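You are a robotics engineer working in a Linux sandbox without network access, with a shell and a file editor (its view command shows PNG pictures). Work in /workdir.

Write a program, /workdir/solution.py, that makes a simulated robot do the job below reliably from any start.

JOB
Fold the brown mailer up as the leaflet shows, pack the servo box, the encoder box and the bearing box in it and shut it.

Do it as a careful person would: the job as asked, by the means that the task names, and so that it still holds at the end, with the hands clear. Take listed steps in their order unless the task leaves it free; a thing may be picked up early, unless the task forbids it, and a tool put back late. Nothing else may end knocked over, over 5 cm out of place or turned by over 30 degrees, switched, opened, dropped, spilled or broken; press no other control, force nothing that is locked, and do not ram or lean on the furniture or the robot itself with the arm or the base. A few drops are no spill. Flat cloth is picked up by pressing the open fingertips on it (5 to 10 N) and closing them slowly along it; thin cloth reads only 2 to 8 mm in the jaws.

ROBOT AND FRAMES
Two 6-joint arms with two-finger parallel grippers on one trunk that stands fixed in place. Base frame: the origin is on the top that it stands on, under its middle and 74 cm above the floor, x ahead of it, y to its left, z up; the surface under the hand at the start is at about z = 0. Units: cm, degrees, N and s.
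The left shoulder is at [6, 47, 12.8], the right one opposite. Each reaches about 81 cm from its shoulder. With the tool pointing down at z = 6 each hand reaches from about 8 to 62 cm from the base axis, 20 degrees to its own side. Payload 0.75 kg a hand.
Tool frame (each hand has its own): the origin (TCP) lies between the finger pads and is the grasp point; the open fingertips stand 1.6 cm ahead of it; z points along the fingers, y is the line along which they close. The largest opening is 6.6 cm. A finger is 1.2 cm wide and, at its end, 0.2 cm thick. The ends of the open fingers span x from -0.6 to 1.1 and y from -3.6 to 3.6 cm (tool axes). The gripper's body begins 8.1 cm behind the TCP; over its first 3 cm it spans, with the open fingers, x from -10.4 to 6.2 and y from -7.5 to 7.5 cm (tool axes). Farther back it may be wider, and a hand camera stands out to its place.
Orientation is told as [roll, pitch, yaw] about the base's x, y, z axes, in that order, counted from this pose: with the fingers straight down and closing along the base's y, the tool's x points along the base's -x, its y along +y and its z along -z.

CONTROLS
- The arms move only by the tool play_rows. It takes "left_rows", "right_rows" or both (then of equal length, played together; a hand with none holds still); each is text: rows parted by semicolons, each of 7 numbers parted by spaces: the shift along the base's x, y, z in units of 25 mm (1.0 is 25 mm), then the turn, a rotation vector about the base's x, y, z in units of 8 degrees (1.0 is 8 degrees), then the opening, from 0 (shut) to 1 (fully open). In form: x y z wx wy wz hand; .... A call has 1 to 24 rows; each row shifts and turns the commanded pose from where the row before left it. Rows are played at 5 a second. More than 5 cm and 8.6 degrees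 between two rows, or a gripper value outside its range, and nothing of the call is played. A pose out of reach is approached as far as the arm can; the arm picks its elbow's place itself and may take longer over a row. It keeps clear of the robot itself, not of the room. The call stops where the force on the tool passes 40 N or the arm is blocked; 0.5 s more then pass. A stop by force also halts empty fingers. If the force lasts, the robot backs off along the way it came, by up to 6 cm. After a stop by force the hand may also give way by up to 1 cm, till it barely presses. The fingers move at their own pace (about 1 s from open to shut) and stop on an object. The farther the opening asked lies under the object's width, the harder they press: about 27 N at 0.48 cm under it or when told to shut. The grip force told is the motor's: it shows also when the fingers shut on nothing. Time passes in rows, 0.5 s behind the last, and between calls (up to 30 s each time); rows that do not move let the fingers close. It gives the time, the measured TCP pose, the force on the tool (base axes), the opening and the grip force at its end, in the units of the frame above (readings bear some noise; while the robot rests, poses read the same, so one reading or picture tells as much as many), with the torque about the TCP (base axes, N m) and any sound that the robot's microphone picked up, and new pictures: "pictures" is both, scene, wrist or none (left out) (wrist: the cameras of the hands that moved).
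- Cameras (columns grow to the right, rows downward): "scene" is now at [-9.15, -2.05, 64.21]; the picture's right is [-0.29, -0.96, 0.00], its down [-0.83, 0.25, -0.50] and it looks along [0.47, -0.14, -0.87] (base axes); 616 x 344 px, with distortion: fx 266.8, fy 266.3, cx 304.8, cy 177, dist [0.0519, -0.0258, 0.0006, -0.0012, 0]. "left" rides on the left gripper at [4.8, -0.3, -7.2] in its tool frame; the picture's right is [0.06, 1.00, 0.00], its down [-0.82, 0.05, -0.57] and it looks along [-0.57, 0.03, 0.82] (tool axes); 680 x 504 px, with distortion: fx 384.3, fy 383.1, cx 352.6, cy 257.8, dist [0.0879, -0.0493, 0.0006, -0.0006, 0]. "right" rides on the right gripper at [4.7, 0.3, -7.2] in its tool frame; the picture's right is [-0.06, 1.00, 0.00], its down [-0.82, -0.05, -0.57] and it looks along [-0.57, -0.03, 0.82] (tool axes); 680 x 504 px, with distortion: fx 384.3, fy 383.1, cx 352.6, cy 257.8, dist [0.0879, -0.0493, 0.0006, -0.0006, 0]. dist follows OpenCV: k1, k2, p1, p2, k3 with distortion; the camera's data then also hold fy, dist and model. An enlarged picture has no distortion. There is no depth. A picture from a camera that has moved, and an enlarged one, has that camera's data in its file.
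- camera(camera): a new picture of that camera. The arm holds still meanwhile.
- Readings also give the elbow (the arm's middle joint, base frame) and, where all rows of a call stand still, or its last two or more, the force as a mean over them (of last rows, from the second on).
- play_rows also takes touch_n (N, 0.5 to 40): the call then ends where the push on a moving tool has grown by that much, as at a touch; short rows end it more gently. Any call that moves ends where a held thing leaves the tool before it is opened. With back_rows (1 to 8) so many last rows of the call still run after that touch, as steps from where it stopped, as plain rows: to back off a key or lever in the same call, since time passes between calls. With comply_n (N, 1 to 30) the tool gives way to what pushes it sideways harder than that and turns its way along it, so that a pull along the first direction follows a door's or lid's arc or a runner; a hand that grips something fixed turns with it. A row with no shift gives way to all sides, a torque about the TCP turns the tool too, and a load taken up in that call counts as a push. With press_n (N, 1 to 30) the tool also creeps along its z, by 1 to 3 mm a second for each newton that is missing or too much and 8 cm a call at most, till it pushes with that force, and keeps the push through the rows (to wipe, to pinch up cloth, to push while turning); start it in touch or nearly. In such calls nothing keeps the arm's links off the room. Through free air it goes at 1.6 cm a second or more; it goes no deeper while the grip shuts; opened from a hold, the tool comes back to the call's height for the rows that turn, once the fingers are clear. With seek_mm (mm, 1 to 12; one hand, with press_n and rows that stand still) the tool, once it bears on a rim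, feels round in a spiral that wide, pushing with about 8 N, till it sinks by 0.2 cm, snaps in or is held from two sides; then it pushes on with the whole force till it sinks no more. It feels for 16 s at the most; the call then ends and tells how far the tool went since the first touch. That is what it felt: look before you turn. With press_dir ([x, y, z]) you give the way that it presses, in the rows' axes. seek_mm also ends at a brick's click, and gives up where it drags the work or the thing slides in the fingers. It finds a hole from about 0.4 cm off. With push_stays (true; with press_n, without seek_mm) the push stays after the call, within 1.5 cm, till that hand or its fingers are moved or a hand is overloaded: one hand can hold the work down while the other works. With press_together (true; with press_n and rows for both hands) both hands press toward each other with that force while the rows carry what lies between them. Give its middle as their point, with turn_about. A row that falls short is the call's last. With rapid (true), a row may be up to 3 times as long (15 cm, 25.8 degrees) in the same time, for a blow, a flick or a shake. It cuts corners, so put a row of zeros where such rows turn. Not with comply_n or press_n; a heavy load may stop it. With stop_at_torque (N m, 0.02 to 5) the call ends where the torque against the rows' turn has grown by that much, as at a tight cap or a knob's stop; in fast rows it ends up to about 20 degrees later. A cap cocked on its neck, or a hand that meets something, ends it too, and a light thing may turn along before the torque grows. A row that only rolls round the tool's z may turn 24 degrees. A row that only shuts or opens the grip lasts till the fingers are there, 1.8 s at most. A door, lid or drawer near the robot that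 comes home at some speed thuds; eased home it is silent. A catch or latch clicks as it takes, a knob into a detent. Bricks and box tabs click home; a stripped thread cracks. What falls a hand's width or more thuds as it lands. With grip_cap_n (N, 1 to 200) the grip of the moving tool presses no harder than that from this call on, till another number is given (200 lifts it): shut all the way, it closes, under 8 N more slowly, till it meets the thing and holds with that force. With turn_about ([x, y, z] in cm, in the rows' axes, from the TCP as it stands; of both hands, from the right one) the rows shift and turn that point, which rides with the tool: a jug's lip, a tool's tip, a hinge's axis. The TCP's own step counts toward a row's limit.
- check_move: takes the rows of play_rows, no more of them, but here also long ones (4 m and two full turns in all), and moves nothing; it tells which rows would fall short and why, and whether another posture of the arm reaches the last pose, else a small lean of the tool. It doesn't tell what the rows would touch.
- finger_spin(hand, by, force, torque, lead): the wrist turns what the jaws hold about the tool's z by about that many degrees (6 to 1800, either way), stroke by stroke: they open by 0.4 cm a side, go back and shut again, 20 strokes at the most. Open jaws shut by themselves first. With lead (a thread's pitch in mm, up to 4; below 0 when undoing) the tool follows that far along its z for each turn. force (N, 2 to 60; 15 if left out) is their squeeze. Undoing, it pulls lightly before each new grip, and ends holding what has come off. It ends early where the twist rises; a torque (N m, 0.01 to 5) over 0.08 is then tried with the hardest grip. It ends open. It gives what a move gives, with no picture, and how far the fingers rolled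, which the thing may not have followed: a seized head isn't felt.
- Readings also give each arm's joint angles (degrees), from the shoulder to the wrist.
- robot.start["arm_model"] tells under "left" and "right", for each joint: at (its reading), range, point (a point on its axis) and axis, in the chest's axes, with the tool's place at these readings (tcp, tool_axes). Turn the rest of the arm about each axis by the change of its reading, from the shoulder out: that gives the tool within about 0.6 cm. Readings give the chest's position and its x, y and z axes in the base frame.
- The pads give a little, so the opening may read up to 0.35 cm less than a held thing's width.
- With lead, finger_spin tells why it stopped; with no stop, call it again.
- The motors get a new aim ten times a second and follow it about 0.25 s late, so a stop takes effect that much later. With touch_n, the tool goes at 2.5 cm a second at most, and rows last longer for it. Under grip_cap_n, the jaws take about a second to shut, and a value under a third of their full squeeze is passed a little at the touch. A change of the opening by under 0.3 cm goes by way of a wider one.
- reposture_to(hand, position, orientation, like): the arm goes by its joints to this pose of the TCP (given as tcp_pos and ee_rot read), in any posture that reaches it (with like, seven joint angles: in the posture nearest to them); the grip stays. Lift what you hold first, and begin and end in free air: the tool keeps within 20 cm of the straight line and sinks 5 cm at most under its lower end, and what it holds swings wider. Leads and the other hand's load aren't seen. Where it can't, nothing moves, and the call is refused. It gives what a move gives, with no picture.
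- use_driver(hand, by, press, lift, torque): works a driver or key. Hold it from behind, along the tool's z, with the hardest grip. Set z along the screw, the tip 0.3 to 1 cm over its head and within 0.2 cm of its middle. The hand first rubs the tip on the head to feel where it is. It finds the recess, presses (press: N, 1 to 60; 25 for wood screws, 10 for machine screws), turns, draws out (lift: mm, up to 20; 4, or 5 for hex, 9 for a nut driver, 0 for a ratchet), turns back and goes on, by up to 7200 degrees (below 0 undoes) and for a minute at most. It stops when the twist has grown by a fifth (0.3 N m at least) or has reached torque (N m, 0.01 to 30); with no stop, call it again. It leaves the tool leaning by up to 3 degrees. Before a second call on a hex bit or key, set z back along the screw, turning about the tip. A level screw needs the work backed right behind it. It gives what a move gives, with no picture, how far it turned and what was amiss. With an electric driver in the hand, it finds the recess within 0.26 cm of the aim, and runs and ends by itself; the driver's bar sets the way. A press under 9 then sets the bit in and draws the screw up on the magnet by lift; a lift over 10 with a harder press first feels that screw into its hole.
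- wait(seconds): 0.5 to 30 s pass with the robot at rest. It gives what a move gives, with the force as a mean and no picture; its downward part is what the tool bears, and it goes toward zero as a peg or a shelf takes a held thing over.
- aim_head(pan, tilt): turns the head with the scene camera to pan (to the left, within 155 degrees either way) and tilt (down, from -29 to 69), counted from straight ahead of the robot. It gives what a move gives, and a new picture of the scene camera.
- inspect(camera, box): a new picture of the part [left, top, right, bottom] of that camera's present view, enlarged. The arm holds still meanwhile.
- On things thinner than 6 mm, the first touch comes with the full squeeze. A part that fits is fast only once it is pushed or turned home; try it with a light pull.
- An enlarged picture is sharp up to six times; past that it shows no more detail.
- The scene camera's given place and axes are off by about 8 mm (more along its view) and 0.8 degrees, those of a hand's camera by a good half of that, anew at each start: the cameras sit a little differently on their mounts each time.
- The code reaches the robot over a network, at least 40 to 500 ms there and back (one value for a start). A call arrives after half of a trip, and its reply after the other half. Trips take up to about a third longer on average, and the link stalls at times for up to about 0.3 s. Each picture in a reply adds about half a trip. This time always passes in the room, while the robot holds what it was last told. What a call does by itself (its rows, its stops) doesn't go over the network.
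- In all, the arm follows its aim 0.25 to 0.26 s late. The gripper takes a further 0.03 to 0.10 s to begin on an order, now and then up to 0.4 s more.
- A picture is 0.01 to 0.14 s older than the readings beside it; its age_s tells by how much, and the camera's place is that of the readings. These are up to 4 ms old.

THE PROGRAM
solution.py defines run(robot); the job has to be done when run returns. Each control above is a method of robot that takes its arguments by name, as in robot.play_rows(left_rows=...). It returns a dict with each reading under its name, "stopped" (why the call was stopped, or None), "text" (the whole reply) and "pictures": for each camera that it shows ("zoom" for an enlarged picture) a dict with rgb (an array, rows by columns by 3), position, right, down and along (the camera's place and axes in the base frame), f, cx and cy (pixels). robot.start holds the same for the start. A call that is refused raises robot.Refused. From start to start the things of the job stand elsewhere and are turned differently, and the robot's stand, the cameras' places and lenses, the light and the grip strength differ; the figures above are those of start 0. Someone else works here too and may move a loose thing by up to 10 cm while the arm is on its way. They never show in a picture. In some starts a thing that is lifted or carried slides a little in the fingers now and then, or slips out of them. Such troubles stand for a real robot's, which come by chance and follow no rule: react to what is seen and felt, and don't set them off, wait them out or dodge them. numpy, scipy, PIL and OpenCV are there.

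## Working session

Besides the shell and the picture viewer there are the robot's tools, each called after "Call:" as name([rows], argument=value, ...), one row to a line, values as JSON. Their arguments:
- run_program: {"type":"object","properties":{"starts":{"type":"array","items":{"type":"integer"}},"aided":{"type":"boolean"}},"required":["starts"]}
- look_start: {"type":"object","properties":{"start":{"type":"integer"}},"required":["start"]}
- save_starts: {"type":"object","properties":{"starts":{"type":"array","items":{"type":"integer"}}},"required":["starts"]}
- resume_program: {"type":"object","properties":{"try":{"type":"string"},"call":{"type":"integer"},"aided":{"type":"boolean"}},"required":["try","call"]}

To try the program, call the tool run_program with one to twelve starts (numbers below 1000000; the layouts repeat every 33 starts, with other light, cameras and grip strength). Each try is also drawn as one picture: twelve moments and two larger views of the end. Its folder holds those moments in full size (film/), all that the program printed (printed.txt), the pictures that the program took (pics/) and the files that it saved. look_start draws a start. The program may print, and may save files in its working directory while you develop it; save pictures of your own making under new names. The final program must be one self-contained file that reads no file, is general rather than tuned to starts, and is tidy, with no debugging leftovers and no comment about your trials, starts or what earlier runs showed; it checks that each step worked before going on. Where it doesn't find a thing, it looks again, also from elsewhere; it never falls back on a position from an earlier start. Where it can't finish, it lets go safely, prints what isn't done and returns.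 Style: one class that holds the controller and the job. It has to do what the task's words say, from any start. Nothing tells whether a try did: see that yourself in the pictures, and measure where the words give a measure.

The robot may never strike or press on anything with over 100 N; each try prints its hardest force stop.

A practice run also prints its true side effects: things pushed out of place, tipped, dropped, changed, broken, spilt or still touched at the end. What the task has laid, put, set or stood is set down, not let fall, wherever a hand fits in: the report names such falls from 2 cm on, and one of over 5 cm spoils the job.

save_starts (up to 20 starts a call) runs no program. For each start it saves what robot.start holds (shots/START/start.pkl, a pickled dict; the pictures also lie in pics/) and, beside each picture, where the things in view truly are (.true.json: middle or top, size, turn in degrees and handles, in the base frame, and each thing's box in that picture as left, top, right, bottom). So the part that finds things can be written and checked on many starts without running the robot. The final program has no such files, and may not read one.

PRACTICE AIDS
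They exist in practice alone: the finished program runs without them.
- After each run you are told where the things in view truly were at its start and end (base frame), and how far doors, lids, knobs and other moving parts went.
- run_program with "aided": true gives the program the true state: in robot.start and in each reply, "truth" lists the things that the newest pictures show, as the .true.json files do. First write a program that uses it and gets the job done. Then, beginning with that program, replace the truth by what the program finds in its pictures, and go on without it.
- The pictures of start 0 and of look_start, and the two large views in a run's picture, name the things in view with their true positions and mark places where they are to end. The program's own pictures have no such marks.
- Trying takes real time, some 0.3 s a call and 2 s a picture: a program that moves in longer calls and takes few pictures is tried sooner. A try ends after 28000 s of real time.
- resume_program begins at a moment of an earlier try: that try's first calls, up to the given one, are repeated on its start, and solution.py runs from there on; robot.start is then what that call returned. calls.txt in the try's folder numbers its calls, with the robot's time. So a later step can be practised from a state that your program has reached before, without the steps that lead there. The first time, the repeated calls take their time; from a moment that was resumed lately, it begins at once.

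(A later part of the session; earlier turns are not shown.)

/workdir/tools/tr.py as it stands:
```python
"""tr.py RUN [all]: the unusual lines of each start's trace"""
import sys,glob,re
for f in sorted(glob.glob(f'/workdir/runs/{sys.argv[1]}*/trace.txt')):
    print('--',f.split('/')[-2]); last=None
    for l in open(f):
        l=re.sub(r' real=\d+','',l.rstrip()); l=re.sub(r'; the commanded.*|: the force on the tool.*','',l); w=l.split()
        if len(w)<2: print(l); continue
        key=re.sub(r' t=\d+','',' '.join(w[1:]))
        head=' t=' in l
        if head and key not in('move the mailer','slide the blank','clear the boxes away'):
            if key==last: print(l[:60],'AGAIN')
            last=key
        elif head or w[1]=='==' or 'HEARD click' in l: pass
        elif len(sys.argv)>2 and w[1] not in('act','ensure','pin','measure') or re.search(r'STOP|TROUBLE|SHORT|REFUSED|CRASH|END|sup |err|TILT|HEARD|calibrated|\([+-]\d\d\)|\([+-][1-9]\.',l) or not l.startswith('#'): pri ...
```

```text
truly, parts that move: brown mailer right front ear turns from 90 (shut) to 0 (open) degrees: -0 at the start, -67.7 to 149.7 on the way, 89.6 at the end; brown mailer right outer wall turns from 90 (shut) to 0 (open) degrees: -0 at the start, -1.3 to 90.4 on the way, 89.7 at the end; brown mailer right wall top turns from 90 (shut) to 0 (open) degrees: 0 at the start, 0 to 99.2 on the way, 80.2 at the end; brown mailer right inner wall turns from 90 (shut) to 0 (open) degrees: 0 at the start, 0 to 110.3 on the way, 99.1 at the end; brown mailer front wall turns from 90 (shut) to 0 (open) degrees: 0 at the start, -1.4 to 159.3 on the way, 89.1 at the end; brown mailer left front ear turns from 90 (shut) to 0 (open) degrees: -0 at the start, -67.7 to 149 on the way, 89.6 at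 the end; brown mailer right back ear turns from 90 (shut) to 0 (open) degrees: 0 at the start, -63.8 to 152.5 on the way, 89.6 at the end; brown mailer left inner wall turns from 90 (shut) to 0 (open) degrees: 0 at the start, -0.1 to 110.4 on the way, 89.8 at the end
The mailer is folded, packed and shut.

start 50: the program ran to its end; ended at 1354 s after 613 calls; force stops 0; side effects: none; picture: runs/065_start50/film.png
truly, at the start (base frame, cm): brown mailer middle [23.9, -3.5, 0.2], turned 91.0 degrees; servo box middle [27.7, -38.9, 0.9], turned 1.0 degrees; brown mailer inside top [23.5, -3.5, 0.3], turned 91.0 degrees; encoder box middle [18.7, 30.0, 0.8], turned 54.0 degrees; bearing box middle [6.1, 19.1, 0.8], turned -124.0 degrees; brown mailer left outer wall middle [24.3, -17.9, 0.2], turned to 0.0 degrees (shut 90.0, open 0.0); brown mailer left front ear middle [34.4, -16.7, 0.2], turned to -0.0 degrees (shut 90.0, open 0.0); brown mailer right front ear middle [33.8, 10.3, 0.2], turned to -0.0 degrees (shut 90.0, open 0.0); brown mailer left wall top middle [24.3, -21.9, 0.2], turned to 0.0 degrees (shut 90.0, open 0.0); brown mailer front wall middle [34.2, -3.2, 0.2], turned to 0.0 degrees (shut 90.0, open 0.0); brown mailer right inner wall middle [23.4, 19.0, 0.2], turned to 0.0 degrees (shut 90.0, open 0.0); brown mailer right wall top middle [23.5, 15.0, 0.2], turned to 0.0 degrees (shut 90.0, open 0.0); brown mailer left back ear middle [14.1, -17.2, 0.2], turned to 0.0 degrees (shut 90.0, open 0.0); brown mailer left inner wall middle [24.4, -25.9, 0.2], turned to 0.0 degrees (shut 90.0, open 0.0); brown mailer back wall middle [13.6, -3.7, 0.2], turned to -0.0 degrees (shut 90.0, open 0.0); brown mailer right outer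 wall middle [23.6, 11.0, 0.2], turned to -0.0 degrees (shut 90.0, open 0.0)
truly, at the end (base frame, cm): brown mailer middle [23.3, -2.8, 0.2], turned 91.0 degrees; servo box middle [24.1, -8.1, 1.2], turned 1.0 degrees; brown mailer inside top [22.9, -2.8, 0.3], turned 91.0 degrees; encoder box middle [24.1, -2.6, 1.1], turned 1.0 degrees; bearing box middle [24.1, 2.7, 1.1], turned -179.0 degrees; brown mailer left wall top middle [23.5, -13.4, 7.5], turned to 88.8 degrees (shut 90.0, open 0.0); brown mailer left outer wall middle [23.5, -13.7, 3.8], turned to 89.6 degrees (shut 90.0, open 0.0); brown mailer left inner wall middle [23.4, -13.0, 3.9], turned to 90.6 degrees (shut 90.0, open 0.0); brown mailer left lid wing middle [23.4, -12.4, 4.5], turned to 93.5 degrees (shut 90.0, open 0.0); brown mailer right wall top middle [23.1, 7.7, 7.5], turned to 82.0 degrees (shut 90.0, open 0.0); brown mailer right outer wall middle [23.1, 8.0, 3.8], turned to 89.7 degrees (shut 90.0, open 0.0); brown mailer right inner wall middle [23.1, 7.3, 3.9], turned to 97.4 degrees (shut 90.0, open 0.0); brown mailer right lid wing middle [23.1, 6.7, 4.5], turned to 93.4 degrees (shut 90.0, open 0.0); brown mailer lid middle [23.3, -2.8, 7.2], turned to 91.0 degrees (shut 90.0, open 0.0); brown mailer front wall middle [30.0, -2.7, 3.8], turned to 89.2 degrees (shut 90.0, open 0.0); brown mailer back wall middle [16.7, -2.9, 3.8], turned to 91.0 degrees (shut 90.0, open 0.0)
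truly, parts that move: brown mailer left outer wall turns from 90 (shut) to 0 (open) degrees: 0 at the start, -0.1 to 90.3 on the way, 89.6 at the end; brown mailer left front ear turns from 90 (shut) to 0 (open) degrees: -0 at the start, -70.2 to 146.7 on the way, 89.6 at the end; brown mailer right front ear turns from 90 (shut) to 0 (open) degrees: -0 at the start, -70.2 to 151 on the way, 89.6 at the end; brown mailer left wall top turns from 90 (shut) to 0 (open) degrees: 0 at the start, -0.1 to 99.3 on the way, 88.8 at the end; brown mailer front wall turns from 90 (shut) to 0 (open) degrees: 0 at the start, -1.5 to 160 on the way, 89.2 at the end; brown mailer right inner wall turns from 90 (shut) to 0 (open) degrees: 0 at the start, 0 to 110.2 on the way, 97.4 at the end; brown mailer right wall top turns from 90 (shut) to 0 (open) degrees: 0 at the start, 0 to 99.3 on the way, 82 at the end; brown mailer left back ear turns from 90 (shut) to 0 (open) degrees: 0 at the start, -58.7 to 155.1 on the way, 89.6 at the end
The mailer is folded, packed and shut.

start 34: the program ran to its end; ended at 1347 s after 611 calls; force stops 0; side effects: none; picture: runs/065_start34/film.png
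truly, at the start (base frame, cm): brown mailer middle [19.6, -4.1, 0.2], turned 90.0 degrees; servo box middle [28.1, -50.8, 0.9], turned 49.0 degrees; brown mailer inside top [19.2, -4.2, 0.3], turned 90.0 degrees; encoder box middle [31.8, 18.3, 0.8], turned 112.0 degrees; bearing box middle [1.8, 20.1, 0.8], turned 39.0 degrees; brown mailer right front ear middle [29.6, 9.4, 0.2], turned to -0.0 degrees (shut 90.0, open 0.0); brown mailer front wall middle [29.8, -4.1, 0.2], turned to 0.0 degrees (shut 90.0, open 0.0); brown mailer left front ear middle [29.8, -17.6, 0.2], turned to -0.0 degrees (shut 90.0, open 0.0); brown mailer right outer wall middle [19.4, 10.4, 0.2], turned to -0.0 degrees (shut 90.0, open 0.0); brown mailer right wall top middle [19.4, 14.3, 0.2], turned to 0.0 degrees (shut 90.0, open 0.0); brown mailer right inner wall middle [19.4, 18.3, 0.2], turned to 0.0 degrees (shut 90.0, open 0.0); brown mailer left inner wall middle [19.7, -26.6, 0.2], turned to 0.0 degrees (shut 90.0, open 0.0); brown mailer left wall top middle [19.7, -22.6, 0.2], turned to 0.0 degrees (shut 90.0, open 0.0); brown mailer left outer wall middle [19.7, -18.6, 0.2], turned to 0.0 degrees (shut 90.0, open 0.0); brown mailer right back ear middle [9.3, 9.3, 0.2], turned to 0.0 degrees (shut 90.0, open 0.0); brown mailer back wall middle [9.2, -4.2, 0.2], turned to -0.0 degrees (shut 90.0, open 0.0)
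truly, at the end (base frame, cm): brown mailer middle [23.9, -2.5, 0.2], turned 90.0 degrees; servo box middle [24.9, -7.8, 1.2], turned 0.0 degrees; brown mailer inside top [23.5, -2.5, 0.3], turned 90.0 degrees; encoder box middle [24.6, -2.6, 1.1], turned 179.0 degrees; bearing box middle [24.7, 2.8, 1.1], turned 0.0 degrees; brown mailer left wall top middle [23.9, -13.0, 7.4], turned to 92.3 degrees (shut 90.0, open 0.0); brown mailer left outer wall middle [23.9, -13.3, 3.8], turned to 89.6 degrees (shut 90.0, open 0.0); brown mailer left inner wall middle [23.9, -12.6, 3.8], turned to 87.1 degrees (shut 90.0, open 0.0); brown mailer left lid wing middle [23.9, -12.0, 4.5], turned to 92.6 degrees (shut 90.0, open 0.0); brown mailer right wall top middle [23.9, 8.0, 7.5], turned to 80.3 degrees (shut 90.0, open 0.0); brown mailer right outer wall middle [23.9, 8.4, 3.8], turned to 89.7 degrees (shut 90.0, open 0.0); brown mailer right inner wall middle [23.9, 7.7, 4.0], turned to 99.0 degrees (shut 90.0, open 0.0); brown mailer right lid wing middle [23.8, 7.2, 4.5], turned to 91.2 degrees (shut 90.0, open 0.0); brown mailer lid middle [23.9, -2.5, 7.2], turned to 91.0 degrees (shut 90.0, open 0.0); brown mailer front wall middle [30.6, -2.5, 3.8], turned to 89.2 degrees (shut 90.0, open 0.0); brown mailer back wall middle [17.3, -2.5, 3.8], turned to 91.0 degrees (shut 90.0, open 0.0)
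truly, parts that move: brown mailer right front ear turns from 90 (shut) to 0 (open) degrees: -0 at the start, -60.3 to 149.1 on the way, 89.6 at the end; brown mailer front wall turns from 90 (shut) to 0 (open) degrees: 0 at the start, -2.1 to 156.9 on the way, 89.2 at the end; brown mailer left front ear turns from 90 (shut) to 0 (open) degrees: -0 at the start, -60.3 to 150.2 on the way, 89.6 at the end; brown mailer right outer wall turns from 90 (shut) to 0 (open) degrees: -0 at the start, -1.2 to 90.4 on the way, 89.7 at the end; brown mailer right wall top turns from 90 (shut) to 0 (open) degrees: 0 at the start, 0 to 99 on the way, 80.3 at the end; brown mailer right inner wall turns from 90 (shut) to 0 (open) degrees: 0 at the start, 0 to 110.8 on the way, 99 at the end; brown mailer left inner wall turns from 90 (shut) to 0 (open) degrees: 0 at the start, -0.1 to 109.4 on the way, 87.1 at the end; brown mailer left wall top turns from 90 (shut) to 0 (open) degrees: 0 at the start, -0.1 to 99.2 on the way, 92.3 at the end
The mailer is folded, packed and shut.

start 36: the program ran to its end; ended at 1496 s after 672 calls; force stops 1, the hardest at 40 N; side effects: none; picture: runs/065_start36/film.png
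truly, at the start (base frame, cm): brown mailer middle [26.9, -11.2, 0.2], turned 112.0 degrees; servo box middle [20.1, -45.0, 0.9], turned -133.0 degrees; brown mailer inside top [26.5, -11.3, 0.3], turned 112.0 degrees; encoder box middle [22.8, 25.1, 0.8], turned -129.0 degrees; bearing box middle [10.3, 32.3, 0.8], turned -127.0 degrees; brown mailer right front ear middle [31.3, 5.1, 0.2], turned to -0.0 degrees (shut 90.0, open 0.0); brown mailer left outer wall middle [32.2, -24.6, 0.2], turned to 0.0 degrees (shut 90.0, open 0.0); brown mailer front wall middle [36.4, -7.4, 0.2], turned to 0.0 degrees (shut 90.0, open 0.0); brown mailer left front ear middle [41.3, -20.0, 0.2], turned to -0.0 degrees (shut 90.0, open 0.0); brown mailer left wall top middle [33.7, -28.4, 0.2], turned to 0.0 degrees (shut 90.0, open 0.0); brown mailer back wall middle [17.3, -15.0, 0.2], turned to -0.0 degrees (shut 90.0, open 0.0); brown mailer right wall top middle [20.0, 6.0, 0.2], turned to 0.0 degrees (shut 90.0, open 0.0); brown mailer right outer wall middle [21.5, 2.3, 0.2], turned to -0.0 degrees (shut 90.0, open 0.0); brown mailer left back ear middle [22.4, -27.5, 0.2], turned to 0.0 degrees (shut 90.0, open 0.0); brown mailer right inner wall middle [18.6, 9.7, 0.2], turned to 0.0 degrees (shut 90.0, open 0.0); brown mailer left inner wall middle [35.1, -32.0, 0.2], turned to 0.0 degrees (shut 90.0, open 0.0)
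truly, at the end (base frame, cm): brown mailer middle [23.7, -3.0, 0.2], turned 90.0 degrees; servo box middle [24.2, -8.6, 1.2], turned 180.0 degrees; brown mailer inside top [23.3, -3.0, 0.3], turned 90.0 degrees; encoder box middle [24.5, -2.8, 1.1], turned 179.0 degrees; bearing box middle [24.5, 2.5, 1.1], turned 179.0 degrees; brown mailer left wall top middle [23.7, -13.5, 7.4], turned to 94.4 degrees (shut 90.0, open 0.0); brown mailer left outer wall middle [23.7, -13.8, 3.8], turned to 89.7 degrees (shut 90.0, open 0.0); brown mailer left inner wall middle [23.7, -13.1, 3.8], turned to 85.0 degrees (shut 90.0, open 0.0); brown mailer left lid wing middle [23.7, -12.5, 4.5], turned to 93.6 degrees (shut 90.0, open 0.0); brown mailer right wall top middle [23.8, 7.6, 7.5], turned to 80.2 degrees (shut 90.0, open 0.0); brown mailer right outer wall middle [23.8, 7.9, 3.8], turned to 89.7 degrees (shut 90.0, open 0.0); brown mailer right inner wall middle [23.8, 7.2, 4.0], turned to 99.1 degrees (shut 90.0, open 0.0); brown mailer right lid wing middle [23.7, 6.7, 4.5], turned to 91.0 degrees (shut 90.0, open 0.0); brown mailer lid middle [23.7, -3.0, 7.2], turned to 91.0 degrees (shut 90.0, open 0.0); brown mailer front wall middle [30.4, -3.0, 3.8], turned to 89.2 degrees (shut 90.0, open 0.0); brown mailer tuck flap middle [30.1, -3.0, 3.7], turned to 88.7 degrees (shut 90.0, open 0.0)
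truly, parts that move: brown mailer right front ear turns from 90 (shut) to 0 (open) degrees: -0 at the start, -66.1 to 148.5 on the way, 89.6 at the end; brown mailer left outer wall turns from 90 (shut) to 0 (open) degrees: 0 at the start, -0.1 to 90.3 on the way, 89.7 at the end; brown mailer front wall turns from 90 (shut) to 0 (open) degrees: 0 at the start, -1.8 to 158.7 on the way, 89.2 at the end; brown mailer left front ear turns from 90 (shut) to 0 (open) degrees: -0 at the start, -66.1 to 149.1 on the way, 89.6 at the end; brown mailer left wall top turns from 90 (shut) to 0 (open) degrees: 0 at the start, 0 to 99.4 on the way, 94.4 at the end; brown mailer back wall turns from 90 (shut) to 0 (open) degrees: -0 at the start, -1.4 to 158.4 on the way, 91 at the end; brown mailer right wall top turns from 90 (shut) to 0 (open) degrees: 0 at the start, 0 to 99.4 on the way, 80.2 at the end; brown mailer right outer wall turns from 90 (shut) to 0 (open) degrees: -0 at the start, -3 to 90.4 on the way, 89.7 at the end
fold the left ears in: stopped in row 20 (left hand): the force on the tool passed its limit at 40 N (the readings are from after the stop); the commanded pose is now the measured one
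The mailer is folded, packed and shut.

start 43: the program ran to its end; ended at 1445 s after 630 calls; force stops 0; side effects: none; picture: runs/065_start43/film.png
truly, at the start (base frame, cm): brown mailer middle [16.7, -12.8, 0.2], turned 75.0 degrees; servo box middle [20.8, -47.6, 0.9], turned 126.0 degrees; brown mailer inside top [16.3, -12.7, 0.3], turned 75.0 degrees; encoder box middle [24.7, 35.5, 0.8], turned 27.0 degrees; bearing box middle [17.0, 21.7, 0.8], turned -72.0 degrees; brown mailer right front ear middle [30.1, -2.5, 0.2], turned to -0.0 degrees (shut 90.0, open 0.0); brown mailer right inner wall middle [22.7, 8.8, 0.2], turned to 0.0 degrees (shut 90.0, open 0.0); brown mailer right wall top middle [21.6, 5.0, 0.2], turned to 0.0 degrees (shut 90.0, open 0.0); brown mailer right outer wall middle [20.5, 1.2, 0.2], turned to -0.0 degrees (shut 90.0, open 0.0); brown mailer front wall middle [26.6, -15.5, 0.2], turned to 0.0 degrees (shut 90.0, open 0.0); brown mailer left front ear middle [22.9, -28.5, 0.2], turned to -0.0 degrees (shut 90.0, open 0.0); brown mailer right back ear middle [10.5, 2.9, 0.2], turned to 0.0 degrees (shut 90.0, open 0.0); brown mailer left outer wall middle [12.8, -26.8, 0.2], turned to 0.0 degrees (shut 90.0, open 0.0); brown mailer left wall top middle [11.7, -30.6, 0.2], turned to 0.0 degrees (shut 90.0, open 0.0); brown mailer left inner wall middle [10.7, -34.4, 0.2], turned to 0.0 degrees (shut 90.0, open 0.0); brown mailer back wall middle [6.7, -10.0, 0.2], turned to -0.0 degrees (shut 90.0, open 0.0)
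truly, at the end (base frame, cm): brown mailer middle [23.7, -3.0, 0.2], turned 92.0 degrees; servo box middle [24.5, -8.0, 1.2], turned -178.0 degrees; brown mailer inside top [23.3, -3.0, 0.3], turned 92.0 degrees; encoder box middle [24.6, -2.6, 1.1], turned 1.0 degrees; bearing box middle [24.6, 2.6, 1.1], turned 0.0 degrees; brown mailer left wall top middle [24.0, -13.5, 7.5], turned to 84.8 degrees (shut 90.0, open 0.0); brown mailer left outer wall middle [24.0, -13.8, 3.8], turned to 89.6 degrees (shut 90.0, open 0.0); brown mailer left inner wall middle [24.0, -13.1, 3.9], turned to 94.7 degrees (shut 90.0, open 0.0); brown mailer left lid wing middle [23.9, -12.6, 4.5], turned to 91.8 degrees (shut 90.0, open 0.0); brown mailer right wall top middle [23.4, 7.5, 7.5], turned to 81.8 degrees (shut 90.0, open 0.0); brown mailer right outer wall middle [23.4, 7.9, 3.8], turned to 89.7 degrees (shut 90.0, open 0.0); brown mailer right inner wall middle [23.4, 7.2, 4.0], turned to 97.6 degrees (shut 90.0, open 0.0); brown mailer right lid wing middle [23.4, 6.6, 4.5], turned to 91.4 degrees (shut 90.0, open 0.0); brown mailer lid middle [23.7, -3.0, 7.2], turned to 91.0 degrees (shut 90.0, open 0.0); brown mailer front wall middle [30.4, -2.8, 3.8], turned to 88.8 degrees (shut 90.0, open 0.0); brown mailer tuck flap middle [30.1, -2.8, 3.7], turned to 88.7 degrees (shut 90.0, open 0.0)
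truly, parts that move: brown mailer right front ear turns from 90 (shut) to 0 (open) degrees: -0 at the start, -64.2 to 147.9 on the way, 89.6 at the end; brown mailer right inner wall turns from 90 (shut) to 0 (open) degrees: 0 at the start, 0 to 109.8 on the way, 97.6 at the end; brown mailer right wall top turns from 90 (shut) to 0 (open) degrees: 0 at the start, 0 to 99.5 on the way, 81.8 at the end; brown mailer right outer wall turns from 90 (shut) to 0 (open) degrees: -0 at the start, -2.2 to 90.3 on the way, 89.7 at the end; brown mailer front wall turns from 90 (shut) to 0 (open) degrees: 0 at the start, -2.5 to 158.1 on the way, 88.8 at the end; brown mailer left front ear turns from 90 (shut) to 0 (open) degrees: -0 at the start, -64.2 to 154.3 on the way, 89.6 at the end; brown mailer right back ear turns from 90 (shut) to 0 (open) degrees: 0 at the start, -63 to 148.2 on the way, 89.6 at the end; brown mailer left outer wall turns from 90 (shut) to 0 (open) degrees: 0 at the start, -0.1 to 90.3 on the way, 89.6 at the end
The mailer is folded, packed and shut.

start 44: the program ran to its end; ended at 1462 s after 651 calls; force stops 2, the hardest at 40 N; side effects: none; picture: runs/065_start44/film.png
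truly, at the start (base frame, cm): brown mailer middle [17.3, 0.4, 0.2], turned 59.0 degrees; servo box middle [21.1, -35.5, 0.9], turned 94.0 degrees; brown mailer inside top [17.0, 0.6, 0.3], turned 59.0 degrees; encoder box middle [19.8, 27.8, 0.8], turned -87.0 degrees; bearing box middle [11.0, 34.3, 0.8], turned -148.0 degrees; brown mailer front wall middle [26.1, -4.9, 0.2], turned to 0.0 degrees (shut 90.0, open 0.0); brown mailer right front ear middle [33.0, 6.8, 0.2], turned to -0.0 degrees (shut 90.0, open 0.0); brown mailer left front ear middle [19.1, -16.4, 0.2], turned to -0.0 degrees (shut 90.0, open 0.0); brown mailer right outer wall middle [24.7, 12.9, 0.2], turned to -0.0 degrees (shut 90.0, open 0.0); brown mailer right inner wall middle [28.8, 19.7, 0.2], turned to 0.0 degrees (shut 90.0, open 0.0); brown mailer right wall top middle [26.8, 16.3, 0.2], turned to 0.0 degrees (shut 90.0, open 0.0); brown mailer left outer wall middle [9.9, -12.0, 0.2], turned to 0.0 degrees (shut 90.0, open 0.0); brown mailer back wall middle [8.4, 5.7, 0.2], turned to -0.0 degrees (shut 90.0, open 0.0); brown mailer left wall top middle [7.8, -15.5, 0.2], turned to 0.0 degrees (shut 90.0, open 0.0); brown mailer right back ear middle [15.5, 17.2, 0.2], turned to 0.0 degrees (shut 90.0, open 0.0); brown mailer left back ear middle [1.7, -6.0, 0.2], turned to 0.0 degrees (shut 90.0, open 0.0)
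truly, at the end (base frame, cm): brown mailer middle [23.9, -2.6, 0.2], turned 91.0 degrees; servo box middle [24.7, -8.1, 1.2], turned -179.0 degrees; brown mailer inside top [23.5, -2.6, 0.3], turned 91.0 degrees; encoder box middle [24.7, -2.4, 1.1], turned 1.0 degrees; bearing box middle [24.8, 3.1, 1.1], turned -179.0 degrees; brown mailer left wall top middle [24.2, -13.1, 7.5], turned to 83.3 degrees (shut 90.0, open 0.0); brown mailer left outer wall middle [24.2, -13.4, 3.8], turned to 89.7 degrees (shut 90.0, open 0.0); brown mailer left inner wall middle [24.1, -12.7, 3.9], turned to 96.1 degrees (shut 90.0, open 0.0); brown mailer left lid wing middle [24.1, -12.2, 4.5], turned to 91.9 degrees (shut 90.0, open 0.0); brown mailer right wall top middle [23.7, 7.9, 7.5], turned to 84.1 degrees (shut 90.0, open 0.0); brown mailer right outer wall middle [23.7, 8.3, 3.8], turned to 89.7 degrees (shut 90.0, open 0.0); brown mailer right inner wall middle [23.8, 7.6, 3.9], turned to 95.3 degrees (shut 90.0, open 0.0); brown mailer right lid wing middle [23.7, 7.1, 4.5], turned to 90.2 degrees (shut 90.0, open 0.0); brown mailer lid middle [23.9, -2.6, 7.2], turned to 91.0 degrees (shut 90.0, open 0.0); brown mailer front wall middle [30.7, -2.4, 3.8], turned to 88.6 degrees (shut 90.0, open 0.0); brown mailer tuck flap middle [30.3, -2.5, 3.7], turned to 88.7 degrees (shut 90.0, open 0.0)
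truly, parts that move: brown mailer front wall turns from 90 (shut) to 0 (open) degrees: 0 at the start, -2.3 to 157.3 on the way, 88.6 at the end; brown mailer right front ear turns from 90 (shut) to 0 (open) degrees: -0 at the start, -61.9 to 149.2 on the way, 89.6 at the end; brown mailer left front ear turns from 90 (shut) to 0 (open) degrees: -0 at the start, -61.9 to 147.2 on the way, 89.6 at the end; brown mailer right outer wall turns from 90 (shut) to 0 (open) degrees: -0 at the start, -1.2 to 90.3 on the way, 89.7 at the end; brown mailer right inner wall turns from 90 (shut) to 0 (open) degrees: 0 at the start, 0 to 109.4 on the way, 95.3 at the end; brown mailer right wall top turns from 90 (shut) to 0 (open) degrees: 0 at the start, -0.5 to 99.4 on the way, 84.1 at the end; brown mailer left outer wall turns from 90 (shut) to 0 (open) degrees: 0 at the start, -0.1 to 90.3 on the way, 89.7 at the end; brown mailer back wall turns from 90 (shut) to 0 (open) degrees: -0 at the start, -1.5 to 158.5 on the way, 91 at the end
fold the back wall up: stopped in row 14 (left hand): the force on the tool passed its limit at 40 N (the readings are from after the stop); the commanded pose is now the measured one
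The mailer is folded, packed and shut.

start 48: the program ran to its end; ended at 1529 s after 635 calls; force stops 0; side effects: none; picture: runs/065_start48/film.png
truly, at the start (base frame, cm): brown mailer middle [22.5, -2.3, 0.2], turned 123.0 degrees; servo box middle [5.5, -31.3, 0.9], turned -37.0 degrees; brown mailer inside top [22.2, -2.5, 0.3], turned 123.0 degrees; encoder box middle [23.6, 26.5, 0.8], turned 69.0 degrees; bearing box middle [1.9, 24.3, 0.8], turned -77.0 degrees; brown mailer right front ear middle [23.6, 14.5, 0.2], turned to -0.0 degrees (shut 90.0, open 0.0); brown mailer left outer wall middle [30.5, -14.4, 0.2], turned to 0.0 degrees (shut 90.0, open 0.0); brown mailer left wall top middle [32.6, -17.8, 0.2], turned to 0.0 degrees (shut 90.0, open 0.0); brown mailer left front ear middle [38.4, -8.0, 0.2], turned to -0.0 degrees (shut 90.0, open 0.0); brown mailer front wall middle [31.1, 3.3, 0.2], turned to 0.0 degrees (shut 90.0, open 0.0); brown mailer left back ear middle [21.4, -19.2, 0.2], turned to 0.0 degrees (shut 90.0, open 0.0); brown mailer back wall middle [13.9, -8.0, 0.2], turned to -0.0 degrees (shut 90.0, open 0.0); brown mailer left inner wall middle [34.8, -21.1, 0.2], turned to 0.0 degrees (shut 90.0, open 0.0); brown mailer right outer wall middle [14.5, 9.8, 0.2], turned to -0.0 degrees (shut 90.0, open 0.0); brown mailer right wall top middle [12.4, 13.1, 0.2], turned to 0.0 degrees (shut 90.0, open 0.0); brown mailer right inner wall middle [10.2, 16.4, 0.2], turned to 0.0 degrees (shut 90.0, open 0.0)
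truly, at the end (base frame, cm): brown mailer middle [23.2, -2.8, 0.2], turned 91.0 degrees; servo box middle [24.1, -8.0, 1.2], turned 1.0 degrees; brown mailer inside top [22.8, -2.8, 0.3], turned 91.0 degrees; encoder box middle [24.0, -2.6, 1.1], turned 1.0 degrees; bearing box middle [24.1, 2.9, 1.1], turned 1.0 degrees; brown mailer left wall top middle [23.4, -13.3, 7.5], turned to 80.7 degrees (shut 90.0, open 0.0); brown mailer left outer wall middle [23.4, -13.7, 3.8], turned to 89.7 degrees (shut 90.0, open 0.0); brown mailer left inner wall middle [23.4, -13.0, 4.0], turned to 98.6 degrees (shut 90.0, open 0.0); brown mailer left lid wing middle [23.3, -12.5, 4.5], turned to 91.3 degrees (shut 90.0, open 0.0); brown mailer right wall top middle [23.1, 7.7, 7.5], turned to 83.0 degrees (shut 90.0, open 0.0); brown mailer right outer wall middle [23.1, 8.0, 3.8], turned to 89.7 degrees (shut 90.0, open 0.0); brown mailer right inner wall middle [23.1, 7.3, 3.9], turned to 96.4 degrees (shut 90.0, open 0.0); brown mailer right lid wing middle [23.0, 6.8, 4.5], turned to 92.1 degrees (shut 90.0, open 0.0); brown mailer lid middle [23.2, -2.8, 7.2], turned to 91.0 degrees (shut 90.0, open 0.0); brown mailer front wall middle [29.9, -2.7, 3.8], turned to 89.2 degrees (shut 90.0, open 0.0); brown mailer tuck flap middle [29.6, -2.7, 3.7], turned to 88.7 degrees (shut 90.0, open 0.0)
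truly, parts that move: brown mailer right front ear turns from 90 (shut) to 0 (open) degrees: -0 at the start, -65 to 149.6 on the way, 89.6 at the end; brown mailer left outer wall turns from 90 (shut) to 0 (open) degrees: 0 at the start, -0.1 to 90.3 on the way, 89.7 at the end; brown mailer left wall top turns from 90 (shut) to 0 (open) degrees: 0 at the start, -0.1 to 98.9 on the way, 80.7 at the end; brown mailer left front ear turns from 90 (shut) to 0 (open) degrees: -0 at the start, -65 to 152.8 on the way, 89.6 at the end; brown mailer front wall turns from 90 (shut) to 0 (open) degrees: 0 at the start, -2.7 to 158.4 on the way, 89.2 at the end; brown mailer left back ear turns from 90 (shut) to 0 (open) degrees: 0 at the start, -63.2 to 151.4 on the way, 89.6 at the end; brown mailer back wall turns from 90 (shut) to 0 (open) degrees: -0 at the start, -1.6 to 157.5 on the way, 91 at the end; brown mailer left inner wall turns from 90 (shut) to 0 (open) degrees: 0 at the start, -0.1 to 110.1 on the way, 98.6 at the end
The mailer is folded, packed and shut.

start 52: the program ran to its end; ended at 1459 s after 624 calls; force stops 0; side effects: none; picture: runs/065_start52/film.png
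truly, at the start (base frame, cm): brown mailer middle [28.1, -13.4, 0.2], turned 82.0 degrees; servo box middle [20.9, -46.4, 0.9], turned -125.0 degrees; brown mailer inside top [27.7, -13.3, 0.3], turned 82.0 degrees; encoder box middle [31.9, 26.4, 0.8], turned 67.0 degrees; bearing box middle [10.1, 20.5, 0.8], turned 117.0 degrees; brown mailer right wall top middle [30.8, 4.9, 0.2], turned to 0.0 degrees (shut 90.0, open 0.0); brown mailer right outer wall middle [30.2, 1.0, 0.2], turned to -0.0 degrees (shut 90.0, open 0.0); brown mailer right front ear middle [40.1, -1.5, 0.2], turned to -0.0 degrees (shut 90.0, open 0.0); brown mailer right inner wall middle [31.4, 8.8, 0.2], turned to 0.0 degrees (shut 90.0, open 0.0); brown mailer right back ear middle [20.0, 1.5, 0.2], turned to 0.0 degrees (shut 90.0, open 0.0); brown mailer front wall middle [38.2, -14.9, 0.2], turned to 0.0 degrees (shut 90.0, open 0.0); brown mailer back wall middle [17.9, -11.9, 0.2], turned to -0.0 degrees (shut 90.0, open 0.0); brown mailer left outer wall middle [25.9, -27.7, 0.2], turned to 0.0 degrees (shut 90.0, open 0.0); brown mailer right lid wing middle [9.6, 2.0, 0.2], turned to 0.0 degrees (shut 90.0, open 0.0); brown mailer left wall top middle [25.4, -31.7, 0.2], turned to 0.0 degrees (shut 90.0, open 0.0); brown mailer left front ear middle [36.1, -28.2, 0.2], turned to -0.0 degrees (shut 90.0, open 0.0)
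truly, at the end (base frame, cm): brown mailer middle [23.8, -3.3, 0.2], turned 90.0 degrees; servo box middle [24.5, -8.9, 1.2], turned -179.0 degrees; brown mailer inside top [23.4, -3.3, 0.3], turned 90.0 degrees; encoder box middle [24.5, -3.3, 1.1], turned -1.0 degrees; bearing box middle [24.8, 2.0, 1.1], turned 180.0 degrees; brown mailer left wall top middle [23.8, -13.9, 7.5], turned to 82.2 degrees (shut 90.0, open 0.0); brown mailer left outer wall middle [23.8, -14.2, 3.8], turned to 89.7 degrees (shut 90.0, open 0.0); brown mailer left inner wall middle [23.8, -13.5, 3.9], turned to 97.2 degrees (shut 90.0, open 0.0); brown mailer left lid wing middle [23.8, -12.9, 4.5], turned to 93.3 degrees (shut 90.0, open 0.0); brown mailer right wall top middle [23.8, 7.2, 7.5], turned to 85.1 degrees (shut 90.0, open 0.0); brown mailer right outer wall middle [23.8, 7.5, 3.8], turned to 89.6 degrees (shut 90.0, open 0.0); brown mailer right inner wall middle [23.8, 6.8, 3.9], turned to 94.3 degrees (shut 90.0, open 0.0); brown mailer right lid wing middle [23.8, 6.3, 4.5], turned to 91.2 degrees (shut 90.0, open 0.0); brown mailer lid middle [23.8, -3.3, 7.2], turned to 91.0 degrees (shut 90.0, open 0.0); brown mailer front wall middle [30.5, -3.3, 3.8], turned to 89.2 degrees (shut 90.0, open 0.0); brown mailer tuck flap middle [30.2, -3.3, 3.7], turned to 88.7 degrees (shut 90.0, open 0.0)
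truly, parts that move: brown mailer right wall top turns from 90 (shut) to 0 (open) degrees: 0 at the start, 0 to 99.4 on the way, 85.1 at the end; brown mailer right outer wall turns from 90 (shut) to 0 (open) degrees: -0 at the start, -1.2 to 90.3 on the way, 89.6 at the end; brown mailer right front ear turns from 90 (shut) to 0 (open) degrees: -0 at the start, -65.1 to 149.3 on the way, 89.6 at the end; brown mailer right inner wall turns from 90 (shut) to 0 (open) degrees: 0 at the start, 0 to 109.7 on the way, 94.3 at the end; brown mailer right back ear turns from 90 (shut) to 0 (open) degrees: 0 at the start, -61.6 to 151.4 on the way, 89.6 at the end; brown mailer front wall turns from 90 (shut) to 0 (open) degrees: 0 at the start, -2 to 158.4 on the way, 89.2 at the end; brown mailer back wall turns from 90 (shut) to 0 (open) degrees: -0 at the start, -1.7 to 157 on the way, 91 at the end; brown mailer left outer wall turns from 90 (shut) to 0 (open) degrees: 0 at the start, -0.2 to 90.3 on the way, 89.7 at the end
The mailer is folded, packed and shut.

start 39: the program ran to its end; ended at 1409 s after 629 calls; force stops 0; side effects: none; picture: runs/065_start39/film.png
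truly, at the start (base frame, cm): brown mailer middle [21.2, -9.5, 0.2], turned 98.0 degrees; servo box middle [27.6, -53.1, 0.9], turned -153.0 degrees; brown mailer inside top [20.9, -9.5, 0.3], turned 98.0 degrees; encoder box middle [6.2, 29.9, 0.8], turned -47.0 degrees; bearing box middle [28.4, 28.7, 0.8], turned 19.0 degrees; brown mailer left front ear middle [33.1, -21.5, 0.2], turned to -0.0 degrees (shut 90.0, open 0.0); brown mailer right front ear middle [29.5, 5.2, 0.2], turned to -0.0 degrees (shut 90.0, open 0.0); brown mailer front wall middle [31.4, -8.1, 0.2], turned to 0.0 degrees (shut 90.0, open 0.0); brown mailer left outer wall middle [23.2, -23.9, 0.2], turned to 0.0 degrees (shut 90.0, open 0.0); brown mailer left wall top middle [23.7, -27.8, 0.2], turned to 0.0 degrees (shut 90.0, open 0.0); brown mailer right outer wall middle [19.3, 4.9, 0.2], turned to -0.0 degrees (shut 90.0, open 0.0); brown mailer right wall top middle [18.8, 8.8, 0.2], turned to 0.0 degrees (shut 90.0, open 0.0); brown mailer left inner wall middle [24.2, -31.7, 0.2], turned to 0.0 degrees (shut 90.0, open 0.0); brown mailer right inner wall middle [18.3, 12.7, 0.2], turned to 0.0 degrees (shut 90.0, open 0.0); brown mailer left back ear middle [13.0, -24.2, 0.2], turned to 0.0 degrees (shut 90.0, open 0.0); brown mailer right back ear middle [9.4, 2.5, 0.2], turned to 0.0 degrees (shut 90.0, open 0.0)
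truly, at the end (base frame, cm): brown mailer middle [23.3, -2.8, 0.2], turned 90.0 degrees; servo box middle [23.9, -8.0, 1.2], turned -179.0 degrees; brown mailer inside top [22.9, -2.8, 0.3], turned 90.0 degrees; encoder box middle [24.1, -2.5, 1.1], turned -1.0 degrees; bearing box middle [24.2, 3.2, 1.1], turned -1.0 degrees; brown mailer left wall top middle [23.4, -13.3, 7.5], turned to 84.3 degrees (shut 90.0, open 0.0); brown mailer left outer wall middle [23.4, -13.7, 3.8], turned to 89.7 degrees (shut 90.0, open 0.0); brown mailer left inner wall middle [23.4, -13.0, 3.9], turned to 95.1 degrees (shut 90.0, open 0.0); brown mailer left lid wing middle [23.3, -12.4, 4.5], turned to 93.6 degrees (shut 90.0, open 0.0); brown mailer right wall top middle [23.2, 7.7, 7.5], turned to 80.2 degrees (shut 90.0, open 0.0); brown mailer right outer wall middle [23.2, 8.0, 3.8], turned to 89.7 degrees (shut 90.0, open 0.0); brown mailer right inner wall middle [23.2, 7.3, 4.0], turned to 99.1 degrees (shut 90.0, open 0.0); brown mailer right lid wing middle [23.2, 6.8, 4.5], turned to 91.3 degrees (shut 90.0, open 0.0); brown mailer lid middle [23.3, -2.8, 7.2], turned to 91.0 degrees (shut 90.0, open 0.0); brown mailer front wall middle [30.0, -2.8, 3.8], turned to 89.2 degrees (shut 90.0, open 0.0); brown mailer tuck flap middle [29.7, -2.8, 3.7], turned to 88.7 degrees (shut 90.0, open 0.0)
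truly, parts that move: brown mailer left front ear turns from 90 (shut) to 0 (open) degrees: -0 at the start, -67.3 to 153.2 on the way, 89.6 at the end; brown mailer right front ear turns from 90 (shut) to 0 (open) degrees: -0 at the start, -67.3 to 148.5 on the way, 89.6 at the end; brown mailer front wall turns from 90 (shut) to 0 (open) degrees: 0 at the start, -1.9 to 159.1 on the way, 89.2 at the end; brown mailer left outer wall turns from 90 (shut) to 0 (open) degrees: 0 at the start, -0.1 to 90.4 on the way, 89.7 at the end; brown mailer left wall top turns from 90 (shut) to 0 (open) degrees: 0 at the start, 0 to 99.3 on the way, 84.3 at the end; brown mailer right outer wall turns from 90 (shut) to 0 (open) degrees: -0 at the start, -1 to 90.3 on the way, 89.7 at the end; brown mailer right wall top turns from 90 (shut) to 0 (open) degrees: 0 at the start, 0 to 99.3 on the way, 80.2 at the end; brown mailer left inner wall turns from 90 (shut) to 0 (open) degrees: 0 at the start, -0.1 to 110.6 on the way, 95.1 at the end
pack the servo box: the servo box is not between the fingers
The mailer is folded, packed and shut.

start 40: the program ran to its end; ended at 1448 s after 600 calls; force stops 0; side effects: none; picture: runs/065_start40/film.png
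truly, at the start (base frame, cm): brown mailer middle [14.7, 15.3, 0.2], turned 107.0 degrees; servo box middle [24.1, -34.7, 0.9], turned 23.0 degrees; brown mailer inside top [14.3, 15.2, 0.3], turned 107.0 degrees; encoder box middle [26.7, 40.9, 0.8], turned -166.0 degrees; bearing box middle [31.2, 25.5, 0.8], turned 90.0 degrees; brown mailer right front ear middle [20.5, 31.2, 0.2], turned to -0.0 degrees (shut 90.0, open 0.0); brown mailer right inner wall middle [8.2, 36.8, 0.2], turned to 0.0 degrees (shut 90.0, open 0.0); brown mailer right wall top middle [9.3, 33.0, 0.2], turned to 0.0 degrees (shut 90.0, open 0.0); brown mailer right outer wall middle [10.5, 29.2, 0.2], turned to -0.0 degrees (shut 90.0, open 0.0); brown mailer front wall middle [24.5, 18.2, 0.2], turned to 0.0 degrees (shut 90.0, open 0.0)
truly, at the end (base frame, cm): brown mailer middle [23.9, -2.5, 0.2], turned 91.0 degrees; servo box middle [24.7, -7.7, 1.2], turned 0.0 degrees; brown mailer inside top [23.5, -2.5, 0.3], turned 91.0 degrees; encoder box middle [24.6, -2.2, 1.1], turned -179.0 degrees; bearing box middle [24.6, 2.9, 1.1], turned 0.0 degrees; brown mailer left wall top middle [24.0, -13.0, 7.5], turned to 83.4 degrees (shut 90.0, open 0.0); brown mailer left outer wall middle [24.0, -13.4, 3.8], turned to 89.7 degrees (shut 90.0, open 0.0); brown mailer left inner wall middle [24.0, -12.7, 3.9], turned to 96.0 degrees (shut 90.0, open 0.0); brown mailer left lid wing middle [23.9, -12.1, 4.5], turned to 93.4 degrees (shut 90.0, open 0.0); brown mailer right wall top middle [23.8, 8.0, 7.5], turned to 80.1 degrees (shut 90.0, open 0.0); brown mailer right outer wall middle [23.8, 8.3, 3.8], turned to 89.7 degrees (shut 90.0, open 0.0); brown mailer right inner wall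 middle [23.8, 7.6, 4.0], turned to 99.2 degrees (shut 90.0, open 0.0); brown mailer right lid wing middle [23.7, 7.1, 4.5], turned to 91.7 degrees (shut 90.0, open 0.0); brown mailer lid middle [23.8, -2.5, 7.2], turned to 91.0 degrees (shut 90.0, open 0.0); brown mailer front wall middle [30.6, -2.5, 3.8], turned to 89.2 degrees (shut 90.0, open 0.0); brown mailer tuck flap middle [30.3, -2.5, 3.7], turned to 88.7 degrees (shut 90.0, open 0.0)
truly, parts that move: brown mailer right front ear turns from 90 (shut) to 0 (open) degrees: -0 at the start, -61.6 to 148.9 on the way, 89.6 at the end; brown mailer right inner wall turns from 90 (shut) to 0 (open) degrees: 0 at the start, 0 to 110.1 on the way, 99.2 at the end; brown mailer right wall top turns from 90 (shut) to 0 (open) degrees: 0 at the start, 0 to 98.7 on the way, 80.1 at the end; brown mailer right outer wall turns from 90 (shut) to 0 (open) degrees: -0 at the start, -0.8 to 90.3 on the way, 89.7 at the end; brown mailer front wall turns from 90 (shut) to 0 (open) degrees: 0 at the start, -2 to 157.3 on the way, 89.2 at the end; brown mailer right back ear turns from 90 (shut) to 0 (open) degrees: 0 at the start, -63.2 to 150.7 on the way, 89.6 at the end; brown mailer left front ear turns from 90 (shut) to 0 (open) degrees: -0 at the start, -61.6 to 151.6 on the way, 89.6 at the end; brown mailer back wall turns from 90 (shut) to 0 (open) degrees: -0 at the start, -1.5 to 157.7 on the way, 91 at the end
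The mailer is folded, packed and shut.
```

```bash
cd /workdir && rm -rf old/src5 && cp -r src old/src5 && python3 tools/tr.py 065 | grep -v "END\|calibrated True" | cut -c1-170
```

```text
-- 065_start0
#59    encoder box left err [ 0.  -0.7] -1.0 like 0.60
#78    encoder box scene err [ 0.2 -0.4] 2.0 like 0.58
#79    encoder box scene err [-0.  -0.4] -1.0 like 0.59
#96    encoder box scene err [ 0.2 -0.4] 1.0 like 0.58
#97    encoder box scene err [-0.1 -0.4] -1.0 like 0.59
#114    encoder box scene err [ 0.2 -0.3] 1.0 like 0.58
#115    encoder box scene err [-0.  -0.4] 0.0 like 0.59
#416    measure_s x=34.0 y=1.1(-0.3) yaw=2 Router=89 Rtop=83(-3) Rinner=104(+11)
#461    shift x=33.8(-0.3) y=-1.0(-0.3) yaw=-2  TILT 1
#562    encoder box scene err [ 0.2 -0.4] 2.0 like 0.58
#563    encoder box scene err [-0.  -0.4] -1.0 like 0.59
-- 065_start34
#70    encoder box scene err [-0.2 -0.2] 1.0 like 0.59
#71    encoder box scene err [-0.4 -0.1] 0.0 like 0.58
#88    encoder box scene err [-0.3 -0.2] -2.0 like 0.59
#89    encoder box scene err [-0.3 -0.2] 0.0 like 0.58
#412 STOP ['roll_side', 'raise_side'] in row 7 (left hand): the held thing left the tool
#413 STOP ['roll_side', 'raise_side'] in row 1 (left hand): the held thing left the tool
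#542    encoder box scene err [-0.1 -0.1] 1.0 like 0.59
#543    encoder box scene err [-0.2 -0.1] -1.0 like 0.58
#581    servo box left err [-0.   0.2] -1.0 like 0.61
#596 STOP ['lower_lid', 'shut'] in row 3 (right hand): the held thing left the tool
-- 065_start36
#64    encoder box scene err [ 0.7 -0.3] -1.0 like 0.60
#65    encoder box scene err [ 0.6 -0.3] 0.0 like 0.60
#94    encoder box scene err [ 0.8 -0.3] 0.0 like 0.60
#95    encoder box scene err [ 0.6 -0.3] -1.0 like 0.60
#124    encoder box scene err [ 0.8 -0.2] 1.0 like 0.60
#125    encoder box scene err [ 0.6 -0.3] -1.0 like 0.60
#295 STOP ['overfold', 'fold_ear'] in row 20 (left hand)
#295 TROUBLE stopped in row 20 (left hand)
#304    measure_e x=33.5(+0.3) y=-3.8(-0.3) yaw=-14 back=93 front=91 LbackE=6(+2) LfrontE=10(+47)
#304 fold the left ears in t=637 AGAIN
#441 STOP ['roll_side', 'raise_side'] in row 7 (right hand): the held thing left the tool
#503    shift x=34.7 y=-0.7 yaw=-1  TILT 1
#604    encoder box scene err [ 0.8 -0.3] 0.0 like 0.60
#605    encoder box scene err [ 0.6 -0.3] -1.0 like 0.60
-- 065_start39
#263    measure_e x=31.1(+0.7) y=-2.6(+0.3) yaw=-3 back=81 front=90 LbackE=-23 LfrontE=-40(-2) sup 0.85
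#381 STOP ['roll_side', 'raise_side'] in row 7 (right hand): the held thing left the tool
#442    shift x=34.7(+0.5) y=-0.5(+0.4) yaw=-1  TILT 1
#464    <lambda> x=27.3(+0.6) y=-3.8 yaw=-20 Lwing=93 lid=-2 sup 0.80
#516    shift x=26.0(+0.5) y=2.4(+0.3) yaw=22  TILT 1
#525    servo box right err [0.9 0.5] 1.0 like 0.87
#527    servo box right err [0.5 3.9] 3.0 like 0.83
#531 TROUBLE the servo box is not between the fingers ['<lambda>', 'stow', 'pick']
#537 pack the servo box t=1224 AGAIN
#541    servo box right err [1.  0.6] 0.0 like 0.86
#543    servo box right err [1.  0.6] 0.0 like 0.83
#613 STOP ['lower_lid', 'shut'] in row 3 (right hand): the held thing left the tool
#614 STOP ['lower_lid', 'shut'] in row 1 (right hand): the held thing left the tool
#628    measure x=23.8(+0.5) y=-2.5(+0.3) yaw=1 lid=88(-3) tuck=95(+7) sup 0.81
-- 065_start40
#69    measure x=15.0(+0.3) y=15.2 yaw=16 sup 0.81
#86    measure x=15.0(+0.3) y=15.2 yaw=16 sup 0.82
#95    has_moved x=15.0(+0.3) y=15.2 yaw=16 sup 0.77
#149    has_moved x=29.8 y=-20.9(-0.3) yaw=4 sup 0.83
#424    measure_s x=29.7 y=-3.4(-0.3) yaw=-3 Louter=89 Ltop=83(+3) Linner=104(+4) sup 0.82
#431    shift x=29.8 y=-3.3 yaw=-2 sup 0.84
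#436    ensure x=27.0 y=-4.1(-0.3) yaw=-21 sup 0.81
#443    has_moved x=27.1 y=-4.0(-0.3) yaw=-20 sup 0.80
#454    <lambda> x=27.0 y=-4.0(-0.3) yaw=-21 Lwing=91 lid=-2(+2) sup 0.82
#463    shift x=26.8 y=-4.2(-0.3) yaw=-22 sup 0.81
#468    ensure x=26.1 y=2.1 yaw=19 sup 0.81
#475    has_moved x=26.2 y=2.0 yaw=19 sup 0.84
-- 065_start41
#71    encoder box scene err [-0.6 -0.2] 1.0 like 0.62
#89    encoder box scene err [-0.5 -0.1] 0.0 like 0.62
#312    shift x=31.0(+0.3) y=-2.9 yaw=-4  TILT 1
-- 065_start42
#71    bearing box scene err [ 0.5 -0.4] -1.0 like 0.61
#89    bearing box scene err [ 0.5 -0.4] -1.0 like 0.61
#290    shift x=30.7(-0.5) y=-3.0(-0.6) yaw=-3  TILT 1
#372 STOP ['roll_side', 'raise_side'] in row 7 (right hand): the held thing left the tool
#373 STOP ['roll_side', 'raise_side'] in row 1 (right hand): the held thing left the tool
#412 STOP ['roll_side', 'raise_side'] in row 7 (left hand): the held thing left the tool
#515    servo box right err [-1.5 -0.4] 0.0 like 0.79
#529    servo box right err [-1.5 -0.5] -1.0 like 0.87
#531    servo box right err [-1.5 -0.5] -1.0 like 0.86
#569    bearing box scene err [ 0.5 -0.4] -1.0 like 0.61
#586    encoder box left err [-1.2 -0.5] -2.0 like 0.75
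-- 065_start43
#70    encoder box scene err [-0.9  0.3] 2.0 like 0.61
#100    encoder box scene err [-0.9  0.3] 2.0 like 0.61
#118    encoder box scene err [-0.9  0.3] 2.0 like 0.61
#417    measure_s x=29.7 y=3.5(+0.4) yaw=2 Router=89 Rtop=83(-2) Rinner=104(+10)
#461    shift x=29.8 y=-3.7(+0.5) yaw=-2 sup 0.82
#466    ensure x=27.1 y=-4.0(+0.3) yaw=-20 sup 0.82
#473    has_moved x=27.1 y=-3.9(+0.3) yaw=-20 sup 0.82
#492    shift x=26.9 y=-4.5(+0.4) yaw=-21 sup 0.84
#497    ensure x=26.0 y=2.0(+0.4) yaw=20 sup 0.85
#544    servo box right err [0.8 0.5] 2.0 like 0.87
#546    servo box right err [0.8 0.5] 2.0 like 0.81
#563    encoder box scene err [-0.9  0.3] 2.0 like 0.61
#566    encoder box left err [-1.   0.3] 1.0 like 0.87
#568    encoder box left err [-1.   0.4] 1.0 like 0.79
-- 065_start44
#187    act x=25.1 y=-11.8(-0.3) yaw=-9 sup 0.83
#189    act x=24.8 y=-11.5(-0.4) yaw=-10 sup 0.85
#205 STOP ['go', 'fold_back_wall'] (right hand)
#206 STOP ['go', 'fold_back_wall'] in row 14 (left hand)
#206 SHORT ['go', 'fold_back_wall'] left  row 13 (row 13: joint 4 at its end (1 is at the shoulder); short by 3.
#206 TROUBLE stopped in row 14 (left hand)
#214    measure_b x=24.7 y=-11.2(-0.4) yaw=-11 back=49(-2) LbackE=-26(-34) RbackE=-31(-31) sup 0.82
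#214 fold the back wall up t=457 AGAIN
#221    has_moved x=24.7 y=-11.1(-0.4) yaw=-10 LbackE!8 RbackE!0 sup 0.82
#462 STOP ['roll_side', 'raise_side'] in row 7 (left hand): the held thing left the tool
#557    shift x=25.7 y=2.5(-0.4) yaw=20  TILT 1
#587    encoder box left err [ 0.9 -0.6] -1.0 like 0.86
#589    encoder box left err [ 0.9 -0.6] -2.0 like 0.81
#610    bearing box left err [ 0.8 -0.5] -1.0 like 0.86
-- 065_start48
#69    encoder box scene err [ 0.3 -0.1] 0.0 like 0.61
#99    encoder box scene err [ 0.3 -0.1] 0.0 like 0.62
#117    encoder box scene err [ 0.3 -0.1] 0.0 like 0.62
#324    shift x=31.4(+0.6) y=-3.2 yaw=-3  TILT 1
#406 STOP ['roll_side', 'raise_side'] in row 7 (right hand): the held thing left the tool
#540    shift x=26.1(+0.5) y=2.4 yaw=21  TILT 1
#568    encoder box scene err [ 0.3 -0.1] 0.0 like 0.62
-- 065_start50
#86    encoder box scene err [ 0.4 -0.3] 0.0 like 0.62
#104    encoder box scene err [ 0.4 -0.3] 0.0 like 0.62
#424 STOP ['roll_side', 'raise_side'] in row 7 (left hand): the held thing left the tool
-- 065_start52
#449    measure_s x=34.5 y=-0.9 yaw=-3 Louter=89 Ltop=83(-2) Linner=104(+10)
```

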